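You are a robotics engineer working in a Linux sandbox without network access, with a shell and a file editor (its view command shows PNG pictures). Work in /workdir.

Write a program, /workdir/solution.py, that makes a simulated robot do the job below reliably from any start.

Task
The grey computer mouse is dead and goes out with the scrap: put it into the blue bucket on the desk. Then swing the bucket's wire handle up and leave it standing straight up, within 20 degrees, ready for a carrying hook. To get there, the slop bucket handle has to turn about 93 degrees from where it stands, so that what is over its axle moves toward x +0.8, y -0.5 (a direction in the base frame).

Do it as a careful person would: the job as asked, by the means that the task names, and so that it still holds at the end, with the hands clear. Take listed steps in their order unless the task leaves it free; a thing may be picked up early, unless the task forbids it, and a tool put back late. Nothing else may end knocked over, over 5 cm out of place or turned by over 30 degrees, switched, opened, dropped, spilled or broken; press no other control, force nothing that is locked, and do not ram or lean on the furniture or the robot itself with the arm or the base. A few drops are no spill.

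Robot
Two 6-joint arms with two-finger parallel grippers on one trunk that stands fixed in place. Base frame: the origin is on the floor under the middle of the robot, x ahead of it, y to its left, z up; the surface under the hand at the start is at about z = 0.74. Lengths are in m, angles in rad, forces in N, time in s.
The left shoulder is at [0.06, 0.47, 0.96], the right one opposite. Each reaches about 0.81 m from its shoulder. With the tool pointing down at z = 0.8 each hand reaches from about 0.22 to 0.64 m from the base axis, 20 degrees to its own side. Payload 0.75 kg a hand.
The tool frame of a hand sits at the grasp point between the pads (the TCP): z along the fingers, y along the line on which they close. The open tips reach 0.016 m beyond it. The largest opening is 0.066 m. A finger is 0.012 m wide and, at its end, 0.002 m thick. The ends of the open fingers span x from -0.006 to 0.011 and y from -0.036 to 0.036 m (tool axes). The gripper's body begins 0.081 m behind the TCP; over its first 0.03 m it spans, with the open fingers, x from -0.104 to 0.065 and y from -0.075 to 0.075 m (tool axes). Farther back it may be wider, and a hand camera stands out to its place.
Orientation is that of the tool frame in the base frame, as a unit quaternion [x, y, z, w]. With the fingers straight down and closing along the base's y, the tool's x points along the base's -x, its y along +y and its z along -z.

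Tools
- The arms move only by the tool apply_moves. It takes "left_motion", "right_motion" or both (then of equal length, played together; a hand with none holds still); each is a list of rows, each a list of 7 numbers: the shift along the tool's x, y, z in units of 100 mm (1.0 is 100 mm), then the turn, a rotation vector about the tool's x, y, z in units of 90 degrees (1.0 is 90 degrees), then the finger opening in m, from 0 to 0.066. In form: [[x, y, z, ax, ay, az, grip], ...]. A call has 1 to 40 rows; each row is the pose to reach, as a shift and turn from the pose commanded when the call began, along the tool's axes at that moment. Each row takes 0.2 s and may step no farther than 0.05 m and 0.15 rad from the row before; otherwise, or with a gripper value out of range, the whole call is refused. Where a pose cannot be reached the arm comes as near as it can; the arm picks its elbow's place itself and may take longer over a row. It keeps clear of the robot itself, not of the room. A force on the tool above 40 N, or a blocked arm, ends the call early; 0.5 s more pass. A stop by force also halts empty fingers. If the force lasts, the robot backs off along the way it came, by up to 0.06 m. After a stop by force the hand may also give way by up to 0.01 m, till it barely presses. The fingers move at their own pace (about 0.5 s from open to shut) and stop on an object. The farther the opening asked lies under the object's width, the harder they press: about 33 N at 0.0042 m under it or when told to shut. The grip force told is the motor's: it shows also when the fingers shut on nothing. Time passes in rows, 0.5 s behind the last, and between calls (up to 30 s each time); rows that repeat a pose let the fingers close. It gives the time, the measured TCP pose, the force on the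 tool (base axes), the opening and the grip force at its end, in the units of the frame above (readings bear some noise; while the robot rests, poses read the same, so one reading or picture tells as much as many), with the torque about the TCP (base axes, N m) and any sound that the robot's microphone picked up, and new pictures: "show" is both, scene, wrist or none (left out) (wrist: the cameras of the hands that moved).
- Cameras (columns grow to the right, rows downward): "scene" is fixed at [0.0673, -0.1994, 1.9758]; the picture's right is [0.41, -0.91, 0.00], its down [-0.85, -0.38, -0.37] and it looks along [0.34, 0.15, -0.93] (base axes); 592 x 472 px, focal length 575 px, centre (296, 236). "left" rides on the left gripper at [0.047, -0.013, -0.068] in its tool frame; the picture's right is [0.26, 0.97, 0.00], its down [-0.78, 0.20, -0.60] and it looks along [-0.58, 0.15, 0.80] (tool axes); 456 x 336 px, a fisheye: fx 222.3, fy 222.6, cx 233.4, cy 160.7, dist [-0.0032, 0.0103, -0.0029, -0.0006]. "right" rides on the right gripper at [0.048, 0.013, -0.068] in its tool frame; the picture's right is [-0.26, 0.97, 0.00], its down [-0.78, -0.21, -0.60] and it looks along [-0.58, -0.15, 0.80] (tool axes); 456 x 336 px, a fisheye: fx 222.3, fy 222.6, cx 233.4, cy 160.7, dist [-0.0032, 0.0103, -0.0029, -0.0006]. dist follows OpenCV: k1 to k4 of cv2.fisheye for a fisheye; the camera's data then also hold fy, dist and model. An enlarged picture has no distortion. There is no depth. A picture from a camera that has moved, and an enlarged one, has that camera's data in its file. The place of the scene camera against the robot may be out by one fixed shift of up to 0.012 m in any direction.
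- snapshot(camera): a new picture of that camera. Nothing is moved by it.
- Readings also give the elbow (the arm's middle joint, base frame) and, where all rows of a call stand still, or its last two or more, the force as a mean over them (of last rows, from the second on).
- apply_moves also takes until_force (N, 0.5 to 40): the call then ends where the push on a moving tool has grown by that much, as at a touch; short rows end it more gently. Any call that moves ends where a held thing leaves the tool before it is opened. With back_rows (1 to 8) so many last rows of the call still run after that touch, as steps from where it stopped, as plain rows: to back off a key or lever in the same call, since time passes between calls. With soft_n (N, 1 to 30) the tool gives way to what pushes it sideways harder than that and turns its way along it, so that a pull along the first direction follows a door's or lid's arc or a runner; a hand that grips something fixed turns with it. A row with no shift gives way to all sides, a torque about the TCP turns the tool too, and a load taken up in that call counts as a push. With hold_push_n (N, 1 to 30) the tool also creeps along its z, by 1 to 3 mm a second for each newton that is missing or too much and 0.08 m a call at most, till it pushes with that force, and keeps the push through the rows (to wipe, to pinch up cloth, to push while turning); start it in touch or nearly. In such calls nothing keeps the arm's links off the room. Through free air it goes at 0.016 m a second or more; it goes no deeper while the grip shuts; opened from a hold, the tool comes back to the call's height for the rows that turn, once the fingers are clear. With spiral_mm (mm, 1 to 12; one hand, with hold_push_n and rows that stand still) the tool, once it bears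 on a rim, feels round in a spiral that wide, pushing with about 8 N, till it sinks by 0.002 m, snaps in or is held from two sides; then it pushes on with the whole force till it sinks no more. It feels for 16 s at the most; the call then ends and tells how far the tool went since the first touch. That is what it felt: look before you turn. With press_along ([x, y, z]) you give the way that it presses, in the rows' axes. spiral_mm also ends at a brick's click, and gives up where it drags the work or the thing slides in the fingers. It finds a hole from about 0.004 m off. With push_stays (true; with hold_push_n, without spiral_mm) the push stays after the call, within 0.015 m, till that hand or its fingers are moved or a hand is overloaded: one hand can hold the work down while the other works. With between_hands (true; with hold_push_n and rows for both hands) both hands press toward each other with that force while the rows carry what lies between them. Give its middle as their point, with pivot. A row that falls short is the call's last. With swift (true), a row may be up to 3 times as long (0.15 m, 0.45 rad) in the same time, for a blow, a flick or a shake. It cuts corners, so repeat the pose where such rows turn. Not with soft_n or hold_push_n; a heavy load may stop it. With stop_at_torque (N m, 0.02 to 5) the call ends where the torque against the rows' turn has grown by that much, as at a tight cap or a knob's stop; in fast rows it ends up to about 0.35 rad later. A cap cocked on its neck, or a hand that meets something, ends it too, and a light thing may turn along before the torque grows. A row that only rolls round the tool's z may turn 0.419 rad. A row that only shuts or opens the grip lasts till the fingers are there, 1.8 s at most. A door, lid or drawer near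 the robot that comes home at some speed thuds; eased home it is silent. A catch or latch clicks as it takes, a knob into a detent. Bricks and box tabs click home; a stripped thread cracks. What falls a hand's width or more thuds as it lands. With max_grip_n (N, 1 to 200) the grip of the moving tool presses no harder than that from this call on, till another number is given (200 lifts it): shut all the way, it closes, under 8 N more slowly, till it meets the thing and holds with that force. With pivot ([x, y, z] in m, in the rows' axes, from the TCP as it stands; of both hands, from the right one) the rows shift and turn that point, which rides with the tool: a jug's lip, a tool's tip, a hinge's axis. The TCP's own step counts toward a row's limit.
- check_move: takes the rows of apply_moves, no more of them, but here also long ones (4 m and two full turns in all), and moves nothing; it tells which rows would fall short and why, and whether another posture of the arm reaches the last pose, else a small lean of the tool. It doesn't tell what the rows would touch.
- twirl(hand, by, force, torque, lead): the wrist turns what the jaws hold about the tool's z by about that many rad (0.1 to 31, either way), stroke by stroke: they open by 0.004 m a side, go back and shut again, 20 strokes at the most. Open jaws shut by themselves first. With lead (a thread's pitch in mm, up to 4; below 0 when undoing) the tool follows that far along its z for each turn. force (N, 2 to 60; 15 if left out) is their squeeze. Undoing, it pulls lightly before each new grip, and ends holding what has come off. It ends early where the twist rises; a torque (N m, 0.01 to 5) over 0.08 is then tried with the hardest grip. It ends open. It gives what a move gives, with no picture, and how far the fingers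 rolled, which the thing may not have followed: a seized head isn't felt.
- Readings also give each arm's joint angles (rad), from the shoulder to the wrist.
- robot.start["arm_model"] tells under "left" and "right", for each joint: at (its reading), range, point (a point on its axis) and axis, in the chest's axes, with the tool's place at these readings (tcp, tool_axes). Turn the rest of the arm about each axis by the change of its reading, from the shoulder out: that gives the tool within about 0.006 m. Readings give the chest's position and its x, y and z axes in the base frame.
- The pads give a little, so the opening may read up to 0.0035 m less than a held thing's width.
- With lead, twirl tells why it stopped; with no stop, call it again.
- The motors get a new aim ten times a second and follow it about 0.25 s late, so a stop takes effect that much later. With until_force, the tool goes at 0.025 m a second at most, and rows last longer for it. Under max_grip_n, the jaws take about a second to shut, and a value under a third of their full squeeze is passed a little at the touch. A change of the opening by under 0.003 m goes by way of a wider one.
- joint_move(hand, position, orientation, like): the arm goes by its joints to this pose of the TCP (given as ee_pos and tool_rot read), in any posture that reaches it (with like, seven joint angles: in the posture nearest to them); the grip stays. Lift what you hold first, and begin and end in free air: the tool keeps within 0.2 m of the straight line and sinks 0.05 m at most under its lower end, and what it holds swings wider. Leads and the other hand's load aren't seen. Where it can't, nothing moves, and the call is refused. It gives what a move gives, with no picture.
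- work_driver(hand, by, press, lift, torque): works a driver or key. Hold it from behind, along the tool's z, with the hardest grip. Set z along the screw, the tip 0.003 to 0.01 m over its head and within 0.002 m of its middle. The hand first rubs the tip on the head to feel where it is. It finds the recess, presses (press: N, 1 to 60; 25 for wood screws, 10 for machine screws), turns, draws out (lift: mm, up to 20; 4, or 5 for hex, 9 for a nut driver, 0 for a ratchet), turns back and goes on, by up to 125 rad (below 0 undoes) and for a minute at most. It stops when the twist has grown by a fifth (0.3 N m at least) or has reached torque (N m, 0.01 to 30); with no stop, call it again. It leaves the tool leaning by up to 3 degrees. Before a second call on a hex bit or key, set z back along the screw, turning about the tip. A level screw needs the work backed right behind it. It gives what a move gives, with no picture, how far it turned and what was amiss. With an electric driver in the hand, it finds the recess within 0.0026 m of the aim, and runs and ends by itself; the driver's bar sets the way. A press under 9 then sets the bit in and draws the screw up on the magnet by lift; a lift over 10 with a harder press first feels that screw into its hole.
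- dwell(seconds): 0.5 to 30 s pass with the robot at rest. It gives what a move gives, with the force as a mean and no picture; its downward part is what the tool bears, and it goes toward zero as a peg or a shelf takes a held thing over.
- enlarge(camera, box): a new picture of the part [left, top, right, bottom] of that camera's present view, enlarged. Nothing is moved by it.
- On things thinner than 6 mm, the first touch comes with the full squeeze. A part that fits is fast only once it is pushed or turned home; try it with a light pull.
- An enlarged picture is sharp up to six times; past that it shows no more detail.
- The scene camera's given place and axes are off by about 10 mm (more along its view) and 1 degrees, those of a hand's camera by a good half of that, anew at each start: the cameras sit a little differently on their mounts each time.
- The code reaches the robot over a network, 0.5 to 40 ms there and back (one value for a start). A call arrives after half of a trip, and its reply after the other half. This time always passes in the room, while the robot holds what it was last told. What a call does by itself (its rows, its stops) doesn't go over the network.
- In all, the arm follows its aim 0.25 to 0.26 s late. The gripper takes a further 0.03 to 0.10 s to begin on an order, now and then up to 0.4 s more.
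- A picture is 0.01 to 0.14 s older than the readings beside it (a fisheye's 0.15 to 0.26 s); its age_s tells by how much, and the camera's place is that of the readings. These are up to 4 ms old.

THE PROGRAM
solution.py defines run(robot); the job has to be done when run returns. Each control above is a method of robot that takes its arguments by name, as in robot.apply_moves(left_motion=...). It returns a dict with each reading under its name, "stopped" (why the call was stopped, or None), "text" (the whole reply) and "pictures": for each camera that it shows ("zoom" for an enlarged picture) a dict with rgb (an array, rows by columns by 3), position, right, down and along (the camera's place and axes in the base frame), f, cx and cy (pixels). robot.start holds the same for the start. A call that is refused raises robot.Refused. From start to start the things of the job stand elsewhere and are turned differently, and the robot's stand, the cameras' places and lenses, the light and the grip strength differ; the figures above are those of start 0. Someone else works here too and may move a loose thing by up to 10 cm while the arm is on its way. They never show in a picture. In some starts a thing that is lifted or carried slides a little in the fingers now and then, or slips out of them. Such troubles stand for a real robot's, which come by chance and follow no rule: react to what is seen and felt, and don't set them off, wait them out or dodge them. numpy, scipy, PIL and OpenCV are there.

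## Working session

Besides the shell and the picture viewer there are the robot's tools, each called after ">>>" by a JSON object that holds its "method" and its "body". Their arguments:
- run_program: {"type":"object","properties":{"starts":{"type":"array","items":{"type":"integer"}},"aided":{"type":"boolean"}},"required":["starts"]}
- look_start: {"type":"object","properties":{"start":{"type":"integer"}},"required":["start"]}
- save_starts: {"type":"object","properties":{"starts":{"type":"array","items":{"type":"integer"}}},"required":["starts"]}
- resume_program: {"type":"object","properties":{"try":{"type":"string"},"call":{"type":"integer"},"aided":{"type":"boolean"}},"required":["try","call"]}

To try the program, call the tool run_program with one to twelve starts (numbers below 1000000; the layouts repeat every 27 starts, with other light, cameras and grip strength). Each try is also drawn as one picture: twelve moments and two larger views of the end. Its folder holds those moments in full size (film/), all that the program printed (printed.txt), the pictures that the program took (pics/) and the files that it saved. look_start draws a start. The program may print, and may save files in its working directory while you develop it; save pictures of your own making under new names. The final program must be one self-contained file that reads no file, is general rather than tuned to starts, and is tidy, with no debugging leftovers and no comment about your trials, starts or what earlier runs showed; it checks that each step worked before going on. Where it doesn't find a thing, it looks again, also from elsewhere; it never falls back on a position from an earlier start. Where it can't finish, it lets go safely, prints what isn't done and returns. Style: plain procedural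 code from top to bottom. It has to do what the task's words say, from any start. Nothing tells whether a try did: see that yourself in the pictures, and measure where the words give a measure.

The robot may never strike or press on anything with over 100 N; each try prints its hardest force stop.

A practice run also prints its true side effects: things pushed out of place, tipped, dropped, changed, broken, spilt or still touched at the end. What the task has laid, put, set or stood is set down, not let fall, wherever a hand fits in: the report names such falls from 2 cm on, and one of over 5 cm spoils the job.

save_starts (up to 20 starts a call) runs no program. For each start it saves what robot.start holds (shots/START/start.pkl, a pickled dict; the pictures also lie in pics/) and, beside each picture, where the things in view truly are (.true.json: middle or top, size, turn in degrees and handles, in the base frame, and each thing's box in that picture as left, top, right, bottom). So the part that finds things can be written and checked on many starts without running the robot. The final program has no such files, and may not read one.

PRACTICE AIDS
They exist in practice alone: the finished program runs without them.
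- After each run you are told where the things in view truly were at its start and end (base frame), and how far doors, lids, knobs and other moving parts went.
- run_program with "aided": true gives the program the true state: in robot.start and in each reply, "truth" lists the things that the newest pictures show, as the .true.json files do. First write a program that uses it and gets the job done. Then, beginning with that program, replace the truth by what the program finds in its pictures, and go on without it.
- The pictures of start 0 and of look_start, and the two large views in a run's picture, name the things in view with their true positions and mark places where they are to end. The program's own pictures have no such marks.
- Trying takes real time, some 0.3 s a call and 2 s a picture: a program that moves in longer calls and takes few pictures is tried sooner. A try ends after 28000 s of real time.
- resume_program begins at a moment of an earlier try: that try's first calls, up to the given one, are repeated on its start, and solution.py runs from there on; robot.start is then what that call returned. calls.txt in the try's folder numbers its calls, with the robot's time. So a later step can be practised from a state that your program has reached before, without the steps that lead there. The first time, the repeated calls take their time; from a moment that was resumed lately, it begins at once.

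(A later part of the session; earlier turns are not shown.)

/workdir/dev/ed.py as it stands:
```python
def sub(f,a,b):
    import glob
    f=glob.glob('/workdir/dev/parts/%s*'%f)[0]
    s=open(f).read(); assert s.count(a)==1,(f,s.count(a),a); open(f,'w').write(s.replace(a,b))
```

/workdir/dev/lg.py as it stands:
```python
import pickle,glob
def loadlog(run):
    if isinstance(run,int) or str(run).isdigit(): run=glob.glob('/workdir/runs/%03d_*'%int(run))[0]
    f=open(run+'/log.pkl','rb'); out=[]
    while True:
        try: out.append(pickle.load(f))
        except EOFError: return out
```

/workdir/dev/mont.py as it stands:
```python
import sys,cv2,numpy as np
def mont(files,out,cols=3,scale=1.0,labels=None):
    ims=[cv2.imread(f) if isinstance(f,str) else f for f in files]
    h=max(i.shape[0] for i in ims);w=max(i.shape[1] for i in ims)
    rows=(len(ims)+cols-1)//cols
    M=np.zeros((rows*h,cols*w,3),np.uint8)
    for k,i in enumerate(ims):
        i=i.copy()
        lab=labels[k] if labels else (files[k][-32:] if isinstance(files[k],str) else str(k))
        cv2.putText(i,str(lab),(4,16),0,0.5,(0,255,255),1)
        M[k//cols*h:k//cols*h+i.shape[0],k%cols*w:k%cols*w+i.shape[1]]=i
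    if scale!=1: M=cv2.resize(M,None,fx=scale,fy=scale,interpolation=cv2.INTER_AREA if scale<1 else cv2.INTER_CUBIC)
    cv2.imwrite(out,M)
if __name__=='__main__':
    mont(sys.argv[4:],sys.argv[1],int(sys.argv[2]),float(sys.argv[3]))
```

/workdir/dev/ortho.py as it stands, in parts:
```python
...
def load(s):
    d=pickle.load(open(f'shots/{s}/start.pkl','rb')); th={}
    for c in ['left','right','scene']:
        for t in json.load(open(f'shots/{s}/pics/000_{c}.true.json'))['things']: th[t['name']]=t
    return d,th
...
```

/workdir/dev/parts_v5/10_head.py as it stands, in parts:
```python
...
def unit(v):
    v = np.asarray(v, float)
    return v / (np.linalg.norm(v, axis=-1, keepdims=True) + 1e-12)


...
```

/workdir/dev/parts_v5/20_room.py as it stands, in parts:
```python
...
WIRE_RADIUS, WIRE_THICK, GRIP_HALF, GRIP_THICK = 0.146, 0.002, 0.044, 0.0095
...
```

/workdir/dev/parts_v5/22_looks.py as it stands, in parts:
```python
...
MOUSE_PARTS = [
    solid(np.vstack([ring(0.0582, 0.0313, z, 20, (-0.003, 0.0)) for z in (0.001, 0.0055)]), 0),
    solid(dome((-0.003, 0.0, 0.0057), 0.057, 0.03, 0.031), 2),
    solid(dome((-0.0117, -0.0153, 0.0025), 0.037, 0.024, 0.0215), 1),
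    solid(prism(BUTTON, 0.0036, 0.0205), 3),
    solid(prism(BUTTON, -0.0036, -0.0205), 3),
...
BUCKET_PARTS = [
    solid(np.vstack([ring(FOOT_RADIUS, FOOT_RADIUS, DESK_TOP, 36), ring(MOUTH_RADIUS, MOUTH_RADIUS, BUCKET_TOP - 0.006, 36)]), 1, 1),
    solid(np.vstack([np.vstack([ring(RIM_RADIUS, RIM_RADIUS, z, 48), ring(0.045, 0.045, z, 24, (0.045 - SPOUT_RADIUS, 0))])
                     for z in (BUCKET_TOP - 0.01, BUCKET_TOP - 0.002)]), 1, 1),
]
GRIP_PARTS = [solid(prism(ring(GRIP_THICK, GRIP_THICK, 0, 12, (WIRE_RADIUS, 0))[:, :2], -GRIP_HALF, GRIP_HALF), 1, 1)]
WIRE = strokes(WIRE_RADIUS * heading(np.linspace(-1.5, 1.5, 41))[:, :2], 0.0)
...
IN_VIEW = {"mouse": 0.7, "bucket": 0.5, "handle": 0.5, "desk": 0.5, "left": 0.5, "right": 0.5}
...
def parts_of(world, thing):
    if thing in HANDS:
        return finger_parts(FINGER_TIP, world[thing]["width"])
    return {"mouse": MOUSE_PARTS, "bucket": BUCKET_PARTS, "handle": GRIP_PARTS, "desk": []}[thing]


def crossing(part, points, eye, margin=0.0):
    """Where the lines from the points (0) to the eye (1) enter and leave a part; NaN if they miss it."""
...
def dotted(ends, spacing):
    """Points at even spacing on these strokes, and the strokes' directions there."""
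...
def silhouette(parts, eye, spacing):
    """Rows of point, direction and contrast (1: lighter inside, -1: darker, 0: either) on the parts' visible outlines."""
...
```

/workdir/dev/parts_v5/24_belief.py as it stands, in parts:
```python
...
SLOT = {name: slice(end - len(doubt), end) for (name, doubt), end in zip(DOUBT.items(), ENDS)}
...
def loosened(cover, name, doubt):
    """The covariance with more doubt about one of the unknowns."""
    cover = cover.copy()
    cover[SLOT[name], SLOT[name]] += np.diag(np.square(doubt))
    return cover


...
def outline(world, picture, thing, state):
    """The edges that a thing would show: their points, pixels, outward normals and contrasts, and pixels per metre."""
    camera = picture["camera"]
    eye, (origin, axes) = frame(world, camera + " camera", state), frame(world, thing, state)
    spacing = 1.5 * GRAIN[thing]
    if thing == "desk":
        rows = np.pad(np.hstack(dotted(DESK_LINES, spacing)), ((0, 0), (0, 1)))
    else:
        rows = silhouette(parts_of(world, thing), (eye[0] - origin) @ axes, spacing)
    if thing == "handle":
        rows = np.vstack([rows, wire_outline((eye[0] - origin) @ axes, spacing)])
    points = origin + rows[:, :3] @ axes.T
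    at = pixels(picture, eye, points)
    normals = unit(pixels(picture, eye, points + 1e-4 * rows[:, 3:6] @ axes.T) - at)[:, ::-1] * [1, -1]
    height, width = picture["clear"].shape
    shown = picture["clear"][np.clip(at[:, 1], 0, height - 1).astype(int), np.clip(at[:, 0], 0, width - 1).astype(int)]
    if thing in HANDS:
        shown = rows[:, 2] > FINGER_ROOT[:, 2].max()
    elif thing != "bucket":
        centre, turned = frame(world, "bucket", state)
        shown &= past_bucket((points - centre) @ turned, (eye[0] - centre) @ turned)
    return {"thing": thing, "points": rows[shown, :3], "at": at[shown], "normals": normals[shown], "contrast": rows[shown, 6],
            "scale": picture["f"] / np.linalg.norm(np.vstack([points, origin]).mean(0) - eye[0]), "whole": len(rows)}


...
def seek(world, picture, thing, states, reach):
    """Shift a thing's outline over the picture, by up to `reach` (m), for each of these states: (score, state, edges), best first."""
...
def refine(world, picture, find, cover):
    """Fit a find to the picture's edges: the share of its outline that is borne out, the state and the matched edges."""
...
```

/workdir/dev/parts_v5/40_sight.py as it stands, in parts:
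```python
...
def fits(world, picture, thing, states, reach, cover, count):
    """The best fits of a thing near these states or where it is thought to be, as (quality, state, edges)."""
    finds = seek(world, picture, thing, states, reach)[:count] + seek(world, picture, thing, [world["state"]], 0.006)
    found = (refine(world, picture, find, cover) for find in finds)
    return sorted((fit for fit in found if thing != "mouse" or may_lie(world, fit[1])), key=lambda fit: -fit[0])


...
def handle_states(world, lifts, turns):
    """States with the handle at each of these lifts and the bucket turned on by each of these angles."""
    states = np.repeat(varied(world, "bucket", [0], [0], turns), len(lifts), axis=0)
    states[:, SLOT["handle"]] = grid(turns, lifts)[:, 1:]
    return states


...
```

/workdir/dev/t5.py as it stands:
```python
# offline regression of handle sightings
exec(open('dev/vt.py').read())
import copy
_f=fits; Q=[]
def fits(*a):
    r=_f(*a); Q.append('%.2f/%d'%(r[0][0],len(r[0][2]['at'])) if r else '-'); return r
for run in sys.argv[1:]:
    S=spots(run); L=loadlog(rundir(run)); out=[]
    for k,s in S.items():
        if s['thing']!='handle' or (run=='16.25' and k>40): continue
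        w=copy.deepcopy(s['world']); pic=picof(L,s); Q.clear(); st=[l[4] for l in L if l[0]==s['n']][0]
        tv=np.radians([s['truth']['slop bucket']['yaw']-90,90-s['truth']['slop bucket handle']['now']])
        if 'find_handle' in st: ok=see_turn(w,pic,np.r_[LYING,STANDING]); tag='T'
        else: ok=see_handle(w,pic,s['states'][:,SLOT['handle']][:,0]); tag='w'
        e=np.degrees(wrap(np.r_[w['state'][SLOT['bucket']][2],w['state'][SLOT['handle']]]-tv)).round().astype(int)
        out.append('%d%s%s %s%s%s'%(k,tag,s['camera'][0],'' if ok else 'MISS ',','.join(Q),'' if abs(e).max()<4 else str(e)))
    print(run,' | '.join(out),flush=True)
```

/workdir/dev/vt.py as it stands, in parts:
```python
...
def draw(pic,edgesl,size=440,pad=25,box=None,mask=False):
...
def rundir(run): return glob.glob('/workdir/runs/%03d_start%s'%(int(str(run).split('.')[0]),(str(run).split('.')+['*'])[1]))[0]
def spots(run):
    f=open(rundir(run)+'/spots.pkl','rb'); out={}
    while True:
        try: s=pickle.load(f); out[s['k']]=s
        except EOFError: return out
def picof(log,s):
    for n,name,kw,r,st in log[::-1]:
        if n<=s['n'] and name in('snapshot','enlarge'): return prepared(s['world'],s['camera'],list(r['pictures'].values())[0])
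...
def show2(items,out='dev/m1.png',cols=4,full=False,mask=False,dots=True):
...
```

```bash
cd /workdir && python3 - <<'EOF'
exec(open('dev/vt.py').read())
show2([('27.107',[39,41,53,64]),('27.134',[64,76]),('27.143',[45,61])],full=True)
EOF
```

```text
(no output)
```

View /workdir/dev/m1.png

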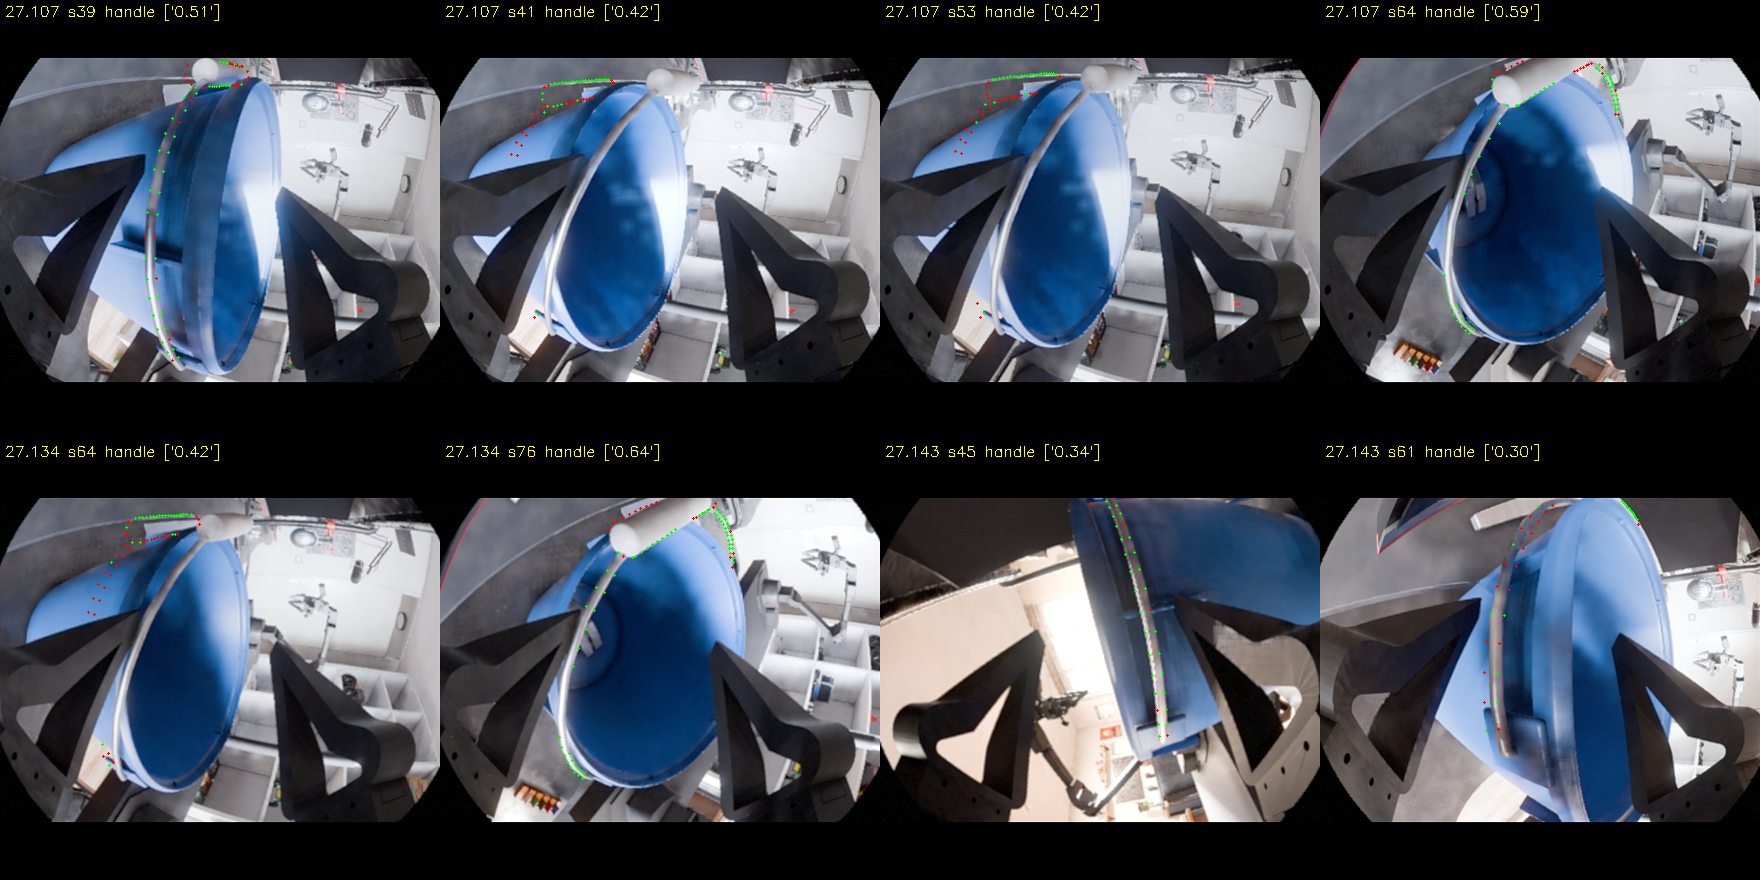

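```bash
cd /workdir && cat > dev/t12.py <<'EOF'
exec(open('dev/vt.py').read())
import copy
ims=[];lab=[]
for run,k in (('27.107',41),('27.107',53),('27.134',64),('26.89',75)):
    S=spots(run); L=loadlog(rundir(run))
    s=S[k]; w=copy.deepcopy(s['world']); pic=picof(L,s)
    tl=np.radians(90-s['truth']['slop bucket handle']['now'])
    fs=seek(w,pic,'handle',s['states'],0.012)
    print(run,k,'true %.2f'%tl,[('%.2f'%f[1][SLOT['handle']][0],'%.2f'%f[0]) for f in fs])
    rs=[refine(w,pic,f,s['cover']) for f in fs]
    print('   ',[('%.2f'%r[1][SLOT['handle']][0],'%.2f'%r[0],len(r[2]['at'])) for r in rs])
    r=min(rs,key=lambda r:abs(r[1][SLOT['handle']][0]-tl)); h,ww=pic['rgb'].shape[:2]
    ims.append(draw(pic,[r[2]],box=(ww/2,h/2,ww/2),size=700,mask=True)); lab.append(run)
mont(ims,'dev/m1.png',2,1,lab)
EOF
python3 dev/t12.py
```

```text
27.107 41 true 0.40 [('0.38', '0.40'), ('0.47', '0.36'), ('0.30', '0.30'), ('0.56', '0.22'), ('-0.05', '0.22'), ('0.21', '0.18'), ('0.03', '0.17'), ('0.12', '0.14')]
    [('0.38', '0.39', 100), ('0.38', '0.41', 101), ('0.38', '0.40', 100), ('0.45', '0.27', 106), ('0.10', '0.13', 56), ('0.37', '0.33', 99), ('0.11', '0.13', 56), ('0.15', '0.26', 65)]
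27.107 53 true 0.38 [('0.38', '0.41'), ('0.47', '0.30'), ('0.30', '0.27'), ('0.56', '0.21'), ('0.03', '0.21'), ('-0.05', '0.19'), ('0.12', '0.18'), ('0.21', '0.17')]
    [('0.37', '0.39', 97), ('0.37', '0.40', 97), ('0.37', '0.39', 97), ('0.43', '0.31', 106), ('0.16', '0.19', 53), ('-0.22', '0.41', 56), ('0.16', '0.20', 54), ('0.36', '0.36', 92)]
27.134 64 true 0.31 [('0.30', '0.44'), ('0.38', '0.35'), ('0.21', '0.33'), ('-0.05', '0.27'), ('0.03', '0.26'), ('0.12', '0.25'), ('0.47', '0.25'), ('0.56', '0.19')]
    [('0.31', '0.40', 94), ('0.31', '0.40', 94), ('0.31', '0.40', 94), ('-0.11', '0.42', 62), ('0.10', '0.19', 60), ('0.15', '0.22', 68), ('0.35', '0.29', 102), ('0.50', '0.23', 97)]
26.89 75 true 1.25 [('0.52', '0.30'), ('0.61', '0.24'), ('1.31', '0.20'), ('1.22', '0.19'), ('0.70', '0.16'), ('0.79', '0.14'), ('-0.05', '0.12'), ('0.87', '0.12'), ('0.96', '0.05'), ('1.13', '0.03'), ('1.05', '0.02'), ('1.40', '0.01'), ('1.66', '-0.00'), ('1.57', '-0.01'), ('1.48', '-0.02')]
    [('0.47', '0.33', 56), ('0.47', '0.33', 56), ('1.25', '0.33', 28), ('1.25', '0.34', 28), ('0.65', '0.13', 31), ('0.80', '0.08', 29), ('-0.04', '0.03', 13), ('0.82', '0.08', 29), ('0.86', '0.06', 28), ('1.21', '0.22', 27), ('1.09', '0.09', 23), ('1.31', '0.25', 30), ('1.56', '0.06', 34), ('1.47', '0.06', 33), ('1.44', '0.09', 32)]
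```

View /workdir/dev/m1.png

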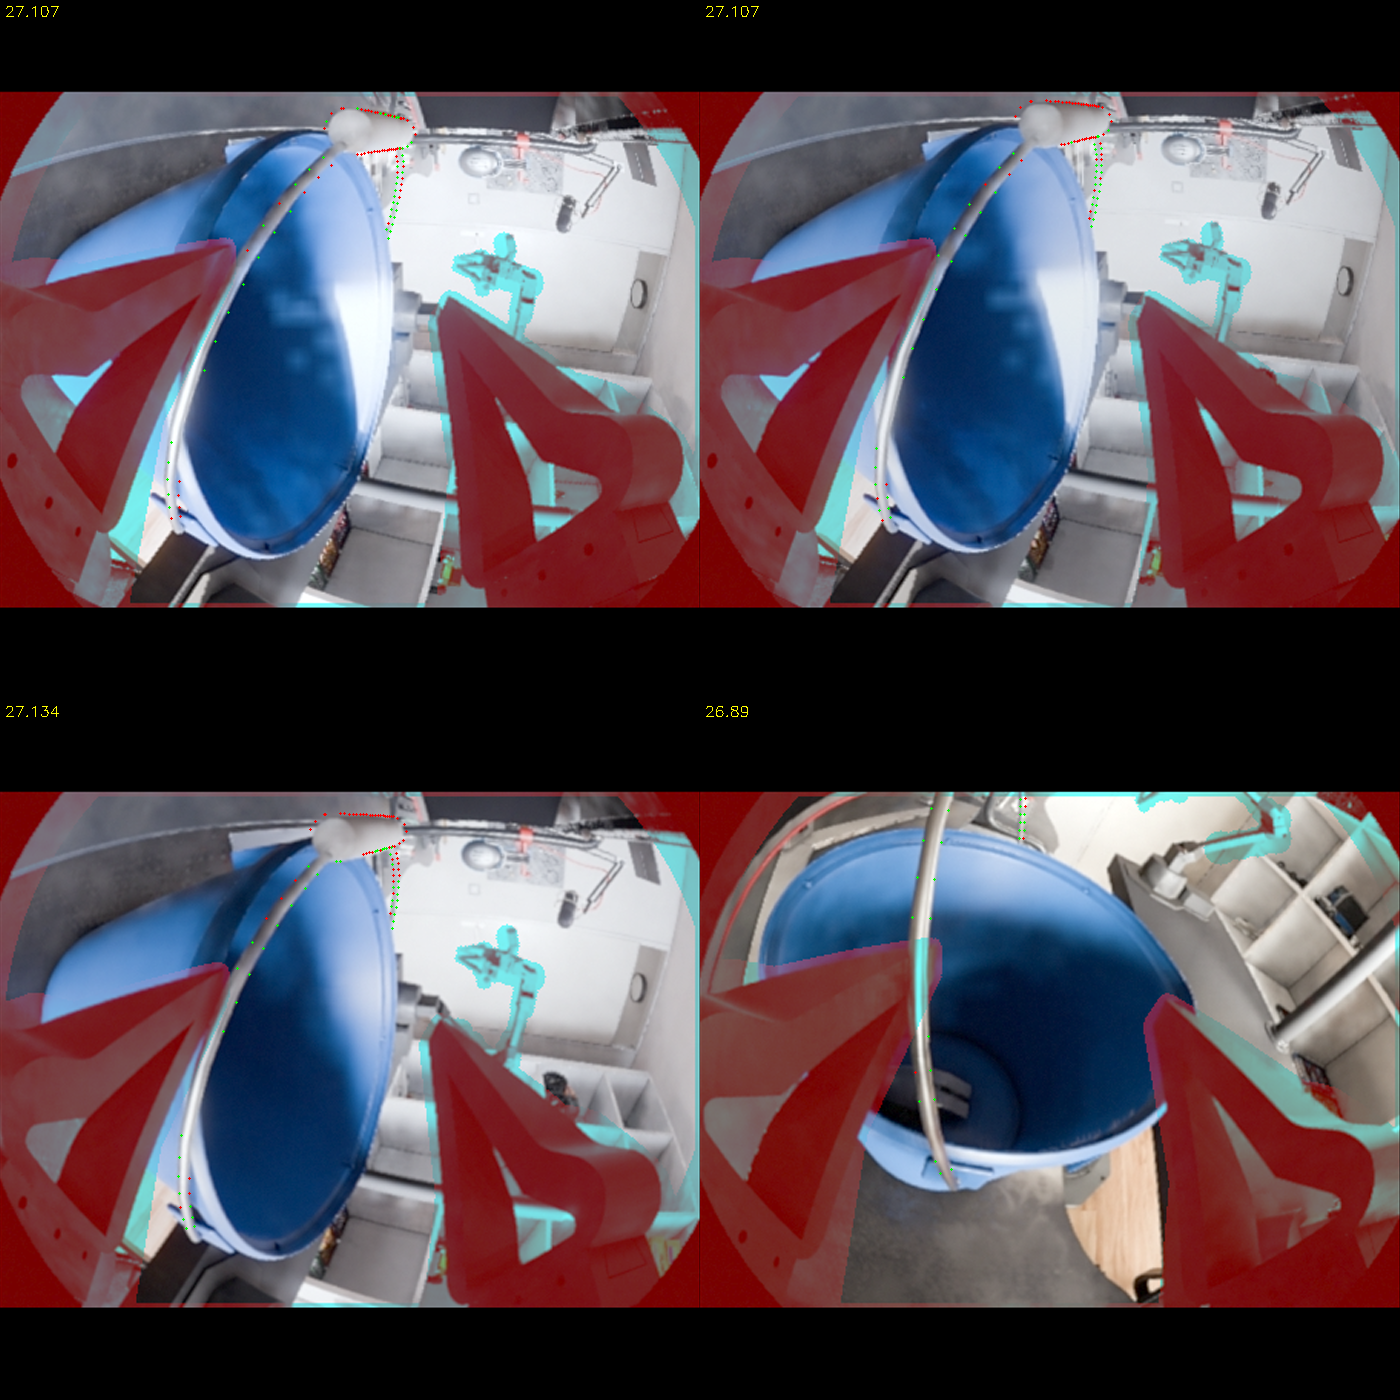

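```bash
cd /workdir && cat > dev/mkh.py <<'EOF'
# collect wrist-camera handle sightings
exec(open('dev/vt.py').read())
out=[]
for d in sorted(glob.glob('runs/02[4-7]_start*')):
    run='%d.%s'%(int(d[5:8]),d.split('start')[1]); S=spots(run); L=loadlog(d); seen=set()
    for k,s in S.items():
        if s['thing']!='handle' or s['camera']=='scene' or s['n'] in seen or s['states'] is None: continue
        seen.add(s['n']); st=[l[4] for l in L if l[0]==s['n']][0]
        out.append(dict(run=run,k=k,st=st,world=s['world'],pic=picof(L,s),lifts=s['states'][:,SLOT['handle']][:,0],
            tv=np.radians([s['truth']['slop bucket']['yaw']-90,90-s['truth']['slop bucket handle']['now']])))
pickle.dump(out,open('dev/handleset.pkl','wb')); print(len(out))
EOF
python3 dev/mkh.py
cat > dev/t13.py <<'EOF'
exec(open('dev/vt.py').read())
import copy
mode=sys.argv[1]
if 'd' in mode:
    K=float(sys.argv[2])
    def wire_outline(eye, spacing):
        points, along = dotted(WIRE[np.abs(WIRE[:, :, 1]).min(1) > GRIP_HALF], spacing / 2)
        run = np.cumsum(np.clip(K / np.linalg.norm(points - eye, axis=1), 0.25, 1.0))
        shown = (np.diff(run // 1, prepend=0) > 0) & ~(crossing(GRIP_PARTS[0], points, eye, WIRE_THICK)[1] > 0)
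        points, along = points[shown], along[shown]
        aside = WIRE_THICK * unit(np.cross(along, points - eye))
        return np.vstack([np.column_stack([points + side * aside, side * along, np.zeros(len(points))]) for side in (1, -1)])
if 'c' in mode: GRIP_PARTS[0]['against']=0
res=[]
for s in pickle.load(open('dev/handleset.pkl','rb')):
    w=s['world']; loose=loosened(w['cover'],'handle',[1.0])
    fs=fits(w,s['pic'],'handle',handle_states(w,s['lifts'],[0.0]),0.012,loose,4)
    good=[f[0] for f in fs if abs(f[1][SLOT['handle']][0]-s['tv'][1])<0.08]; bad=[f[0] for f in fs if abs(f[1][SLOT['handle']][0]-s['tv'][1])>0.15]
    res.append((s['run'],s['k'],max(good+[0]),max(bad+[0]),abs(fs[0][1][SLOT['handle']][0]-s['tv'][1]) if fs else 9))
g=np.array([r[2] for r in res]); b=np.array([r[3] for r in res]); e=np.array([r[4] for r in res])
print(sys.argv[1:],'n',len(g),'good pct',np.percentile(g,[2,5,10,25,50]).round(2),'bad pct',np.percentile(b,[90,95,98,100]).round(2),'miss',np.sum(np.maximum(g,b)<=0.38),'wrong',np.sum((b>g)&(b>0.38)),'err',np.percentile(e[(g>b)&(g>.38)],[50,90,99]).round(3))
print('  wrong',[(r[0],r[1],round(r[2],2),round(r[3],2)) for r in res if r[3]>r[2] and r[3]>0.33])
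print('  miss',[(r[0],r[1],round(float(r[2]),2)) for r in res if max(r[2],r[3])<=0.38])
EOF
export OMP_NUM_THREADS=1 OPENBLAS_NUM_THREADS=1; (python3 dev/t13.py - ; python3 dev/t13.py c) > /tmp/a.txt & (python3 dev/t13.py d 0.07; python3 dev/t13.py dc 0.07) > /tmp/b.txt; wait; cat /tmp/a.txt /tmp/b.txt | sed 's/np.float64//g'
```

```text
321
['-'] n 321 good pct [0.2  0.31 0.4  0.52 0.61] bad pct [0.26 0.3  0.33 0.48] miss 25 wrong 4 err [0.007 0.021 0.036]
  wrong [('25.69', 58, (0.2), (0.48)), ('27.107', 41, (0.41), (0.42)), ('27.107', 53, (0.4), (0.42)), ('27.134', 64, (0.4), (0.42))]
  miss [('25.62', 56, 0.33), ('25.69', 56, 0.15), ('25.69', 60, 0.0), ('25.74', 51, 0.0), ('25.80', 44, 0.34), ('25.80', 49, 0.36), ('26.89', 12, 0.23), ('26.89', 17, 0.09), ('26.89', 20, 0.25), ('26.89', 56, 0.36), ('26.89', 75, 0.34), ('26.89', 86, 0.34), ('26.89', 95, 0.28), ('26.89', 100, 0.3), ('27.116', 46, 0.32), ('27.143', 39, 0.32), ('27.143', 45, 0.34), ('27.143', 56, 0.31), ('27.143', 61, 0.21), ('27.143', 68, 0.09), ('27.143', 78, 0.27), ('27.143', 83, 0.2), ('27.143', 92, 0.31), ('27.143', 97, 0.17), ('27.143', 102, 0.21)]
['c'] n 321 good pct [0.25 0.33 0.42 0.54 0.63] bad pct [0.37 0.4  0.42 0.53] miss 20 wrong 3 err [0.008 0.023 0.056]
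  wrong [('25.69', 58, (0.39), (0.49)), ('25.69', 60, 0, (0.34)), ('26.89', 17, (0.09), (0.34)), ('26.89', 20, (0.27), (0.39)), ('26.89', 56, (0.36), (0.4)), ('27.143', 68, (0.17), (0.34))]
  miss [('25.62', 56, 0.33), ('25.69', 60, 0.0), ('25.80', 44, 0.34), ('25.80', 49, 0.36), ('26.89', 12, 0.3), ('26.89', 17, 0.09), ('26.89', 75, 0.34), ('26.89', 86, 0.34), ('26.89', 95, 0.28), ('26.89', 100, 0.3), ('27.143', 39, 0.32), ('27.143', 45, 0.33), ('27.143', 56, 0.3), ('27.143', 61, 0.24), ('27.143', 68, 0.17), ('27.143', 78, 0.28), ('27.143', 83, 0.2), ('27.143', 92, 0.31), ('27.143', 97, 0.17), ('27.143', 102, 0.21)]
['d', '0.07'] n 321 good pct [0.29 0.37 0.42 0.53 0.63] bad pct [0.28 0.32 0.35 0.46] miss 22 wrong 0 err [0.008 0.022 0.05 ]
  wrong []
  miss [('24.54', 54, 0.37), ('24.58', 46, 0.35), ('24.58', 48, 0.38), ('24.58', 50, 0.3), ('24.58', 52, 0.29), ('24.58', 54, 0.31), ('25.69', 50, 0.36), ('25.69', 52, 0.36), ('25.69', 54, 0.33), ('25.69', 56, 0.12), ('25.69', 58, 0.16), ('25.69', 60, 0.0), ('25.71', 48, 0.38), ('25.71', 52, 0.37), ('25.71', 54, 0.38), ('25.75', 57, 0.37), ('25.75', 61, 0.34), ('26.89', 12, 0.25), ('26.89', 17, 0.08), ('26.89', 20, 0.28), ('27.143', 68, 0.0), ('27.143', 97, 0.34)]
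['dc', '0.07'] n 321 good pct [0.31 0.37 0.43 0.55 0.64] bad pct [0.33 0.37 0.41 0.51] miss 19 wrong 2 err [0.008 0.023 0.058]
  wrong [('25.69', 48, (0.5), (0.51)), ('25.69', 58, (0.31), (0.35)), ('25.75', 61, (0.37), (0.38)), ('26.81', 53, (0.37), (0.39)), ('27.143', 68, 0, (0.35))]
  miss [('24.58', 46, 0.33), ('24.58', 50, 0.3), ('24.58', 52, 0.29), ('24.58', 54, 0.31), ('25.69', 50, 0.36), ('25.69', 52, 0.36), ('25.69', 54, 0.33), ('25.69', 56, 0.31), ('25.69', 58, 0.31), ('25.69', 60, 0.0), ('25.71', 48, 0.36), ('25.71', 52, 0.37), ('25.71', 54, 0.38), ('25.75', 61, 0.37), ('26.89', 12, 0.3), ('26.89', 17, 0.08), ('26.89', 20, 0.31), ('27.143', 68, 0.0), ('27.143', 97, 0.34)]
```

```bash
cd /workdir && cat > dev/t14.py <<'EOF'
import sys; sys.argv=['x','d','0.07']
src=open('dev/t13.py').read().split('res=[]')[0]; exec(src)
ims=[];lab=[]
for s in pickle.load(open('dev/handleset.pkl','rb')):
    if (s['run'],s['k']) not in [('24.58',50),('25.69',54),('25.75',61),('25.71',52),('24.54',54),('27.143',97)]: continue
    w=s['world']; loose=loosened(w['cover'],'handle',[1.0])
    fs=fits(w,s['pic'],'handle',handle_states(w,s['lifts'],[0.0]),0.012,loose,4); r=fs[0]; h,ww=s['pic']['rgb'].shape[:2]
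    ims.append(draw(s['pic'],[r[2]],box=(ww/2,h/2,ww/2),size=600)[70:530]); lab.append('%s %.2f %d/%d'%(s['run'],r[0],len(r[2]['at']),r[2]['whole']))
mont(ims,'dev/m1.png',3,1,lab)
EOF
python3 dev/t14.py
```

```text
(no output)
```

View /workdir/dev/m1.png

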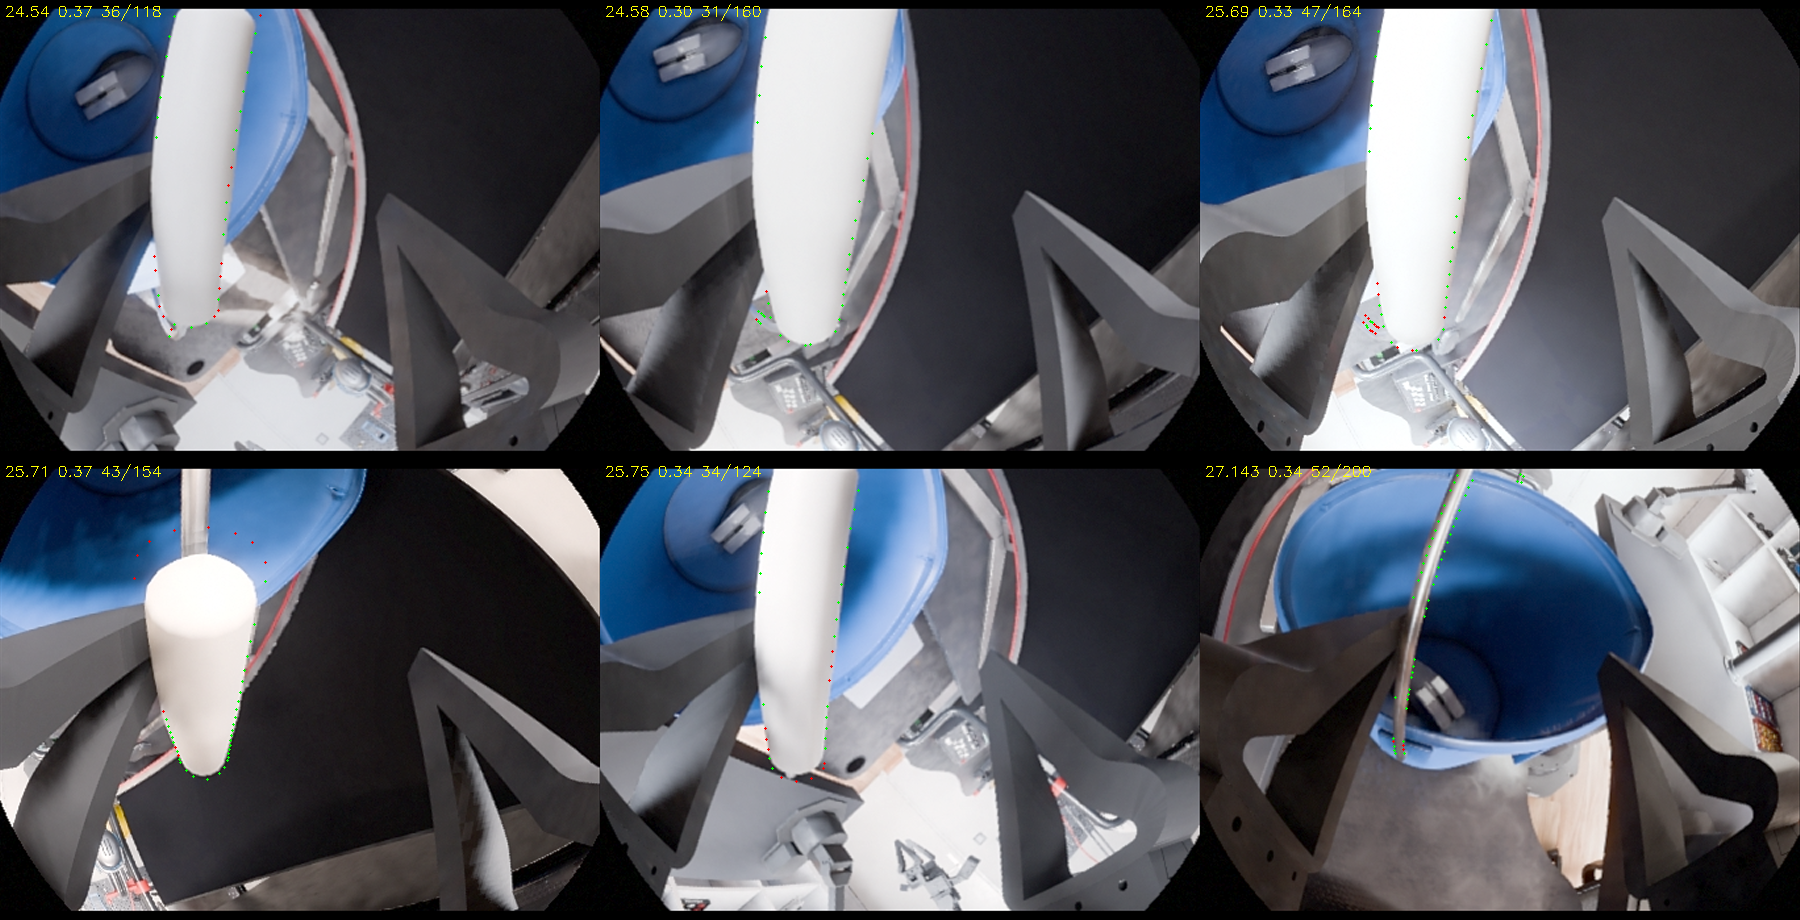

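```bash
cd /workdir && python3 - <<'EOF'
exec(open('dev/ed.py').read())
sub('22', """def wire_outline(eye, spacing):
    points, along = dotted(WIRE[np.abs(WIRE[:, :, 1]).min(1) > GRIP_HALF], 2 * spacing)
    shown = ~(crossing(GRIP_PARTS[0], points, eye, WIRE_THICK)[1] > 0)
    points, along = points[shown], along[shown]
    aside = WIRE_THICK * unit(np.cross(along, points - eye))
    return np.vstack([np.column_stack([points + side * aside, side * along, np.zeros(len(points))]) for side in (1, -1)])
""", """def handle_outline(eye, spacing):
    \"\"\"The same for grip and wire; what is close to the eye gets up to four times as many rows.\"\"\"
    points, along = dotted(WIRE[np.abs(WIRE[:, :, 1]).min(1) > GRIP_HALF], spacing / 2)
    shown = ~(crossing(GRIP_PARTS[0], points, eye, WIRE_THICK)[1] > 0)
    points, along = points[shown], along[shown]
    aside = WIRE_THICK * unit(np.cross(along, points - eye))
    rows = np.vstack([np.column_stack([points + side * aside, side * along, np.zeros(len(points))]) for side in (1, -1)]
                     + [silhouette(GRIP_PARTS, eye, spacing / 4)])
    run = np.cumsum(np.clip(NEAR_K / np.linalg.norm(rows[:, :3] - eye, axis=1), 0.25, 1.0))
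    return rows[np.diff(run // 1, prepend=0) > 0]
""")
sub('24', """    else:
        rows = silhouette(parts_of(world, thing), (eye[0] - origin) @ axes, spacing)
    if thing == "handle":
        rows = np.vstack([rows, wire_outline((eye[0] - origin) @ axes, spacing)])
""", """    elif thing == "handle":
        rows = handle_outline((eye[0] - origin) @ axes, spacing)
    else:
        rows = silhouette(parts_of(world, thing), (eye[0] - origin) @ axes, spacing)
""")
sub('22', """    return {"mouse": MOUSE_PARTS, "bucket": BUCKET_PARTS, "handle": GRIP_PARTS, "desk": []}[thing]""", """    return MOUSE_PARTS if thing == "mouse" else BUCKET_PARTS""")
s=open('dev/t13.py').read()
a=s.index("if 'd' in mode"); b=s.index("if 'c' in mode")
s=s[:a]+"NEAR_K=float(sys.argv[2])\nif len(sys.argv)>3: IN_VIEW['handle']=float(sys.argv[3])\n"+s[b:]
open('dev/t13.py','w').write(s)
EOF
export OMP_NUM_THREADS=1 OPENBLAS_NUM_THREADS=1; (python3 dev/t13.py d 0.05 ; python3 dev/t13.py d 0.1) > /tmp/a.txt & (python3 dev/t13.py d 0.07; python3 dev/t13.py d 0.07 0.4) > /tmp/b.txt; wait; cat /tmp/a.txt /tmp/b.txt | sed 's/np.float64//g'
```

```text
['d', '0.05'] n 321 good pct [0.27 0.39 0.48 0.59 0.64] bad pct [0.27 0.32 0.35 0.66] miss 13 wrong 1 err [0.007 0.02  0.044]
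  wrong [('25.69', 58, (0.2), (0.66))]
  miss [('25.69', 56, 0.11), ('25.69', 60, 0.0), ('25.80', 44, 0.36), ('26.89', 12, 0.23), ('26.89', 17, 0.03), ('26.89', 20, 0.27), ('27.143', 56, 0.37), ('27.143', 68, 0.0), ('27.143', 78, 0.29), ('27.143', 83, 0.38), ('27.143', 92, 0.37), ('27.143', 97, 0.27), ('27.143', 102, 0.32)]
['d', '0.1'] n 321 good pct [0.26 0.38 0.47 0.58 0.64] bad pct [0.27 0.32 0.36 0.57] miss 14 wrong 1 err [0.008 0.022 0.045]
  wrong [('25.69', 58, (0.22), (0.57))]
  miss [('25.62', 56, 0.35), ('25.69', 56, 0.13), ('25.69', 60, 0.0), ('25.73', 50, 0.34), ('25.80', 44, 0.38), ('26.89', 12, 0.25), ('26.89', 17, 0.03), ('26.89', 20, 0.27), ('26.89', 100, 0.37), ('27.143', 68, 0.0), ('27.143', 83, 0.35), ('27.143', 92, 0.32), ('27.143', 97, 0.25), ('27.143', 102, 0.3)]
['d', '0.07'] n 321 good pct [0.27 0.41 0.49 0.59 0.64] bad pct [0.27 0.33 0.37 0.62] miss 9 wrong 1 err [0.008 0.021 0.048]
  wrong [('25.69', 58, (0.21), (0.62))]
  miss [('25.69', 56, 0.13), ('25.69', 60, 0.0), ('26.89', 12, 0.25), ('26.89', 17, 0.03), ('26.89', 20, 0.27), ('27.143', 68, 0.12), ('27.143', 92, 0.36), ('27.143', 97, 0.28), ('27.143', 102, 0.33)]
['d', '0.07', '0.4'] n 321 good pct [0.33 0.46 0.54 0.61 0.66] bad pct [0.29 0.33 0.4  0.69] miss 7 wrong 1 err [0.008 0.021 0.048]
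  wrong [('25.69', 58, (0.21), (0.69))]
  miss [('25.69', 56, 0.13), ('25.69', 60, 0.0), ('26.89', 12, 0.31), ('26.89', 17, 0.03), ('26.89', 20, 0.32), ('27.143', 68, 0.15), ('27.143', 97, 0.36)]
```

```bash
cd /workdir && sed -i 's/NEAR_K \//0.07 \//' dev/parts/22_looks.py && bash dev/build.sh && OMP_NUM_THREADS=1 python3 dev/t5.py 27.107 26.89 26.70 | cut -c1-900
```

```text
1733 solution.py
27.107 4Ts 0.48/68[ 2 -5] | 33Ts 0.48/68[ 2 -4] | 37wl 0.55/94 | 39wl 0.54/170 | 41wl 0.46/168 | 44Ts 0.55/74 | 49wl 0.52/113 | 51wl 0.63/145 | 53wl 0.42/166 | 56Ts 0.50/68[ 1 -4] | 60wl 0.64/100 | 62wl 0.70/124 | 64wl 0.61/127 | 66wl 0.60/113 | 68wl 0.51/87 | 70wl 0.49/88 | 73Ts 0.70/113
26.89 4Ts MISS 0.11/21,0.24/23[9 0] | 5Ts MISS 0.11/21,0.24/23[9 0] | 7Ts MISS 0.17/14,0.22/20[5 0] | 8Ts MISS 0.17/14,0.22/20[5 0] | 12Tl MISS 0.22/58,0.24/57[-91 101] | 13Tl MISS 0.22/58,0.24/57[-91 101] | 17Tr MISS -,0.00/3[29  0] | 18Tr MISS -,0.00/3[29  0] | 20Tl MISS -,-[-112    0] | 21Tl MISS -,-[-112    0] | 23Tr 0.48/83[-4 -2] | 47Ts MISS 0.20/23,0.25/22[5 0] | 48Ts MISS 0.20/23,0.25/22[5 0] | 52wl 0.52/79[5 0] | 54wl 0.54/139[5 0] | 56wl 0.43/64 | 57wl 0.43/64 | 59ws 0.38/48,0.40/48 | 62Ts 0.13/13,0.18/17[4 0] | 63Ts 0.13/13,0.18/17[4 0] | 67wl 0.57/88[4 0] | 69wl 0.67/141[ 4 -1] | 71wl 0.61/162 | 73wl 0.43/119 | 75wl 0.38/67 | 76wl MISS 0.33/79,0.37/73[ -1 -19] | 79Ts 0.33/47,0.41/46 | 80Ts 0.33/47,0.41/46 | 84wl 0.51/78 | 86wl 0.55/97 | 87wl 0.54/97 | 89wl 0.74/118 | 91wl 0.60/105 | 93wl 0.47/72 | 95wl 0.42/66 | 96wl 0.42/66 | 98ws 0.74/100 | 100wl 0.42/67 | 101wl 0.42/67 | 1
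26.70 4Ts 0.84/71 | 34Ts 0.81/78 | 38wr 0.54/105 | 40wr 0.55/173 | 42wr 0.71/141 | 44wr 0.85/178 | 46wr 0.81/181 | 48wr 0.83/169 | 50wr 0.71/146 | 53Ts 0.68/108
```

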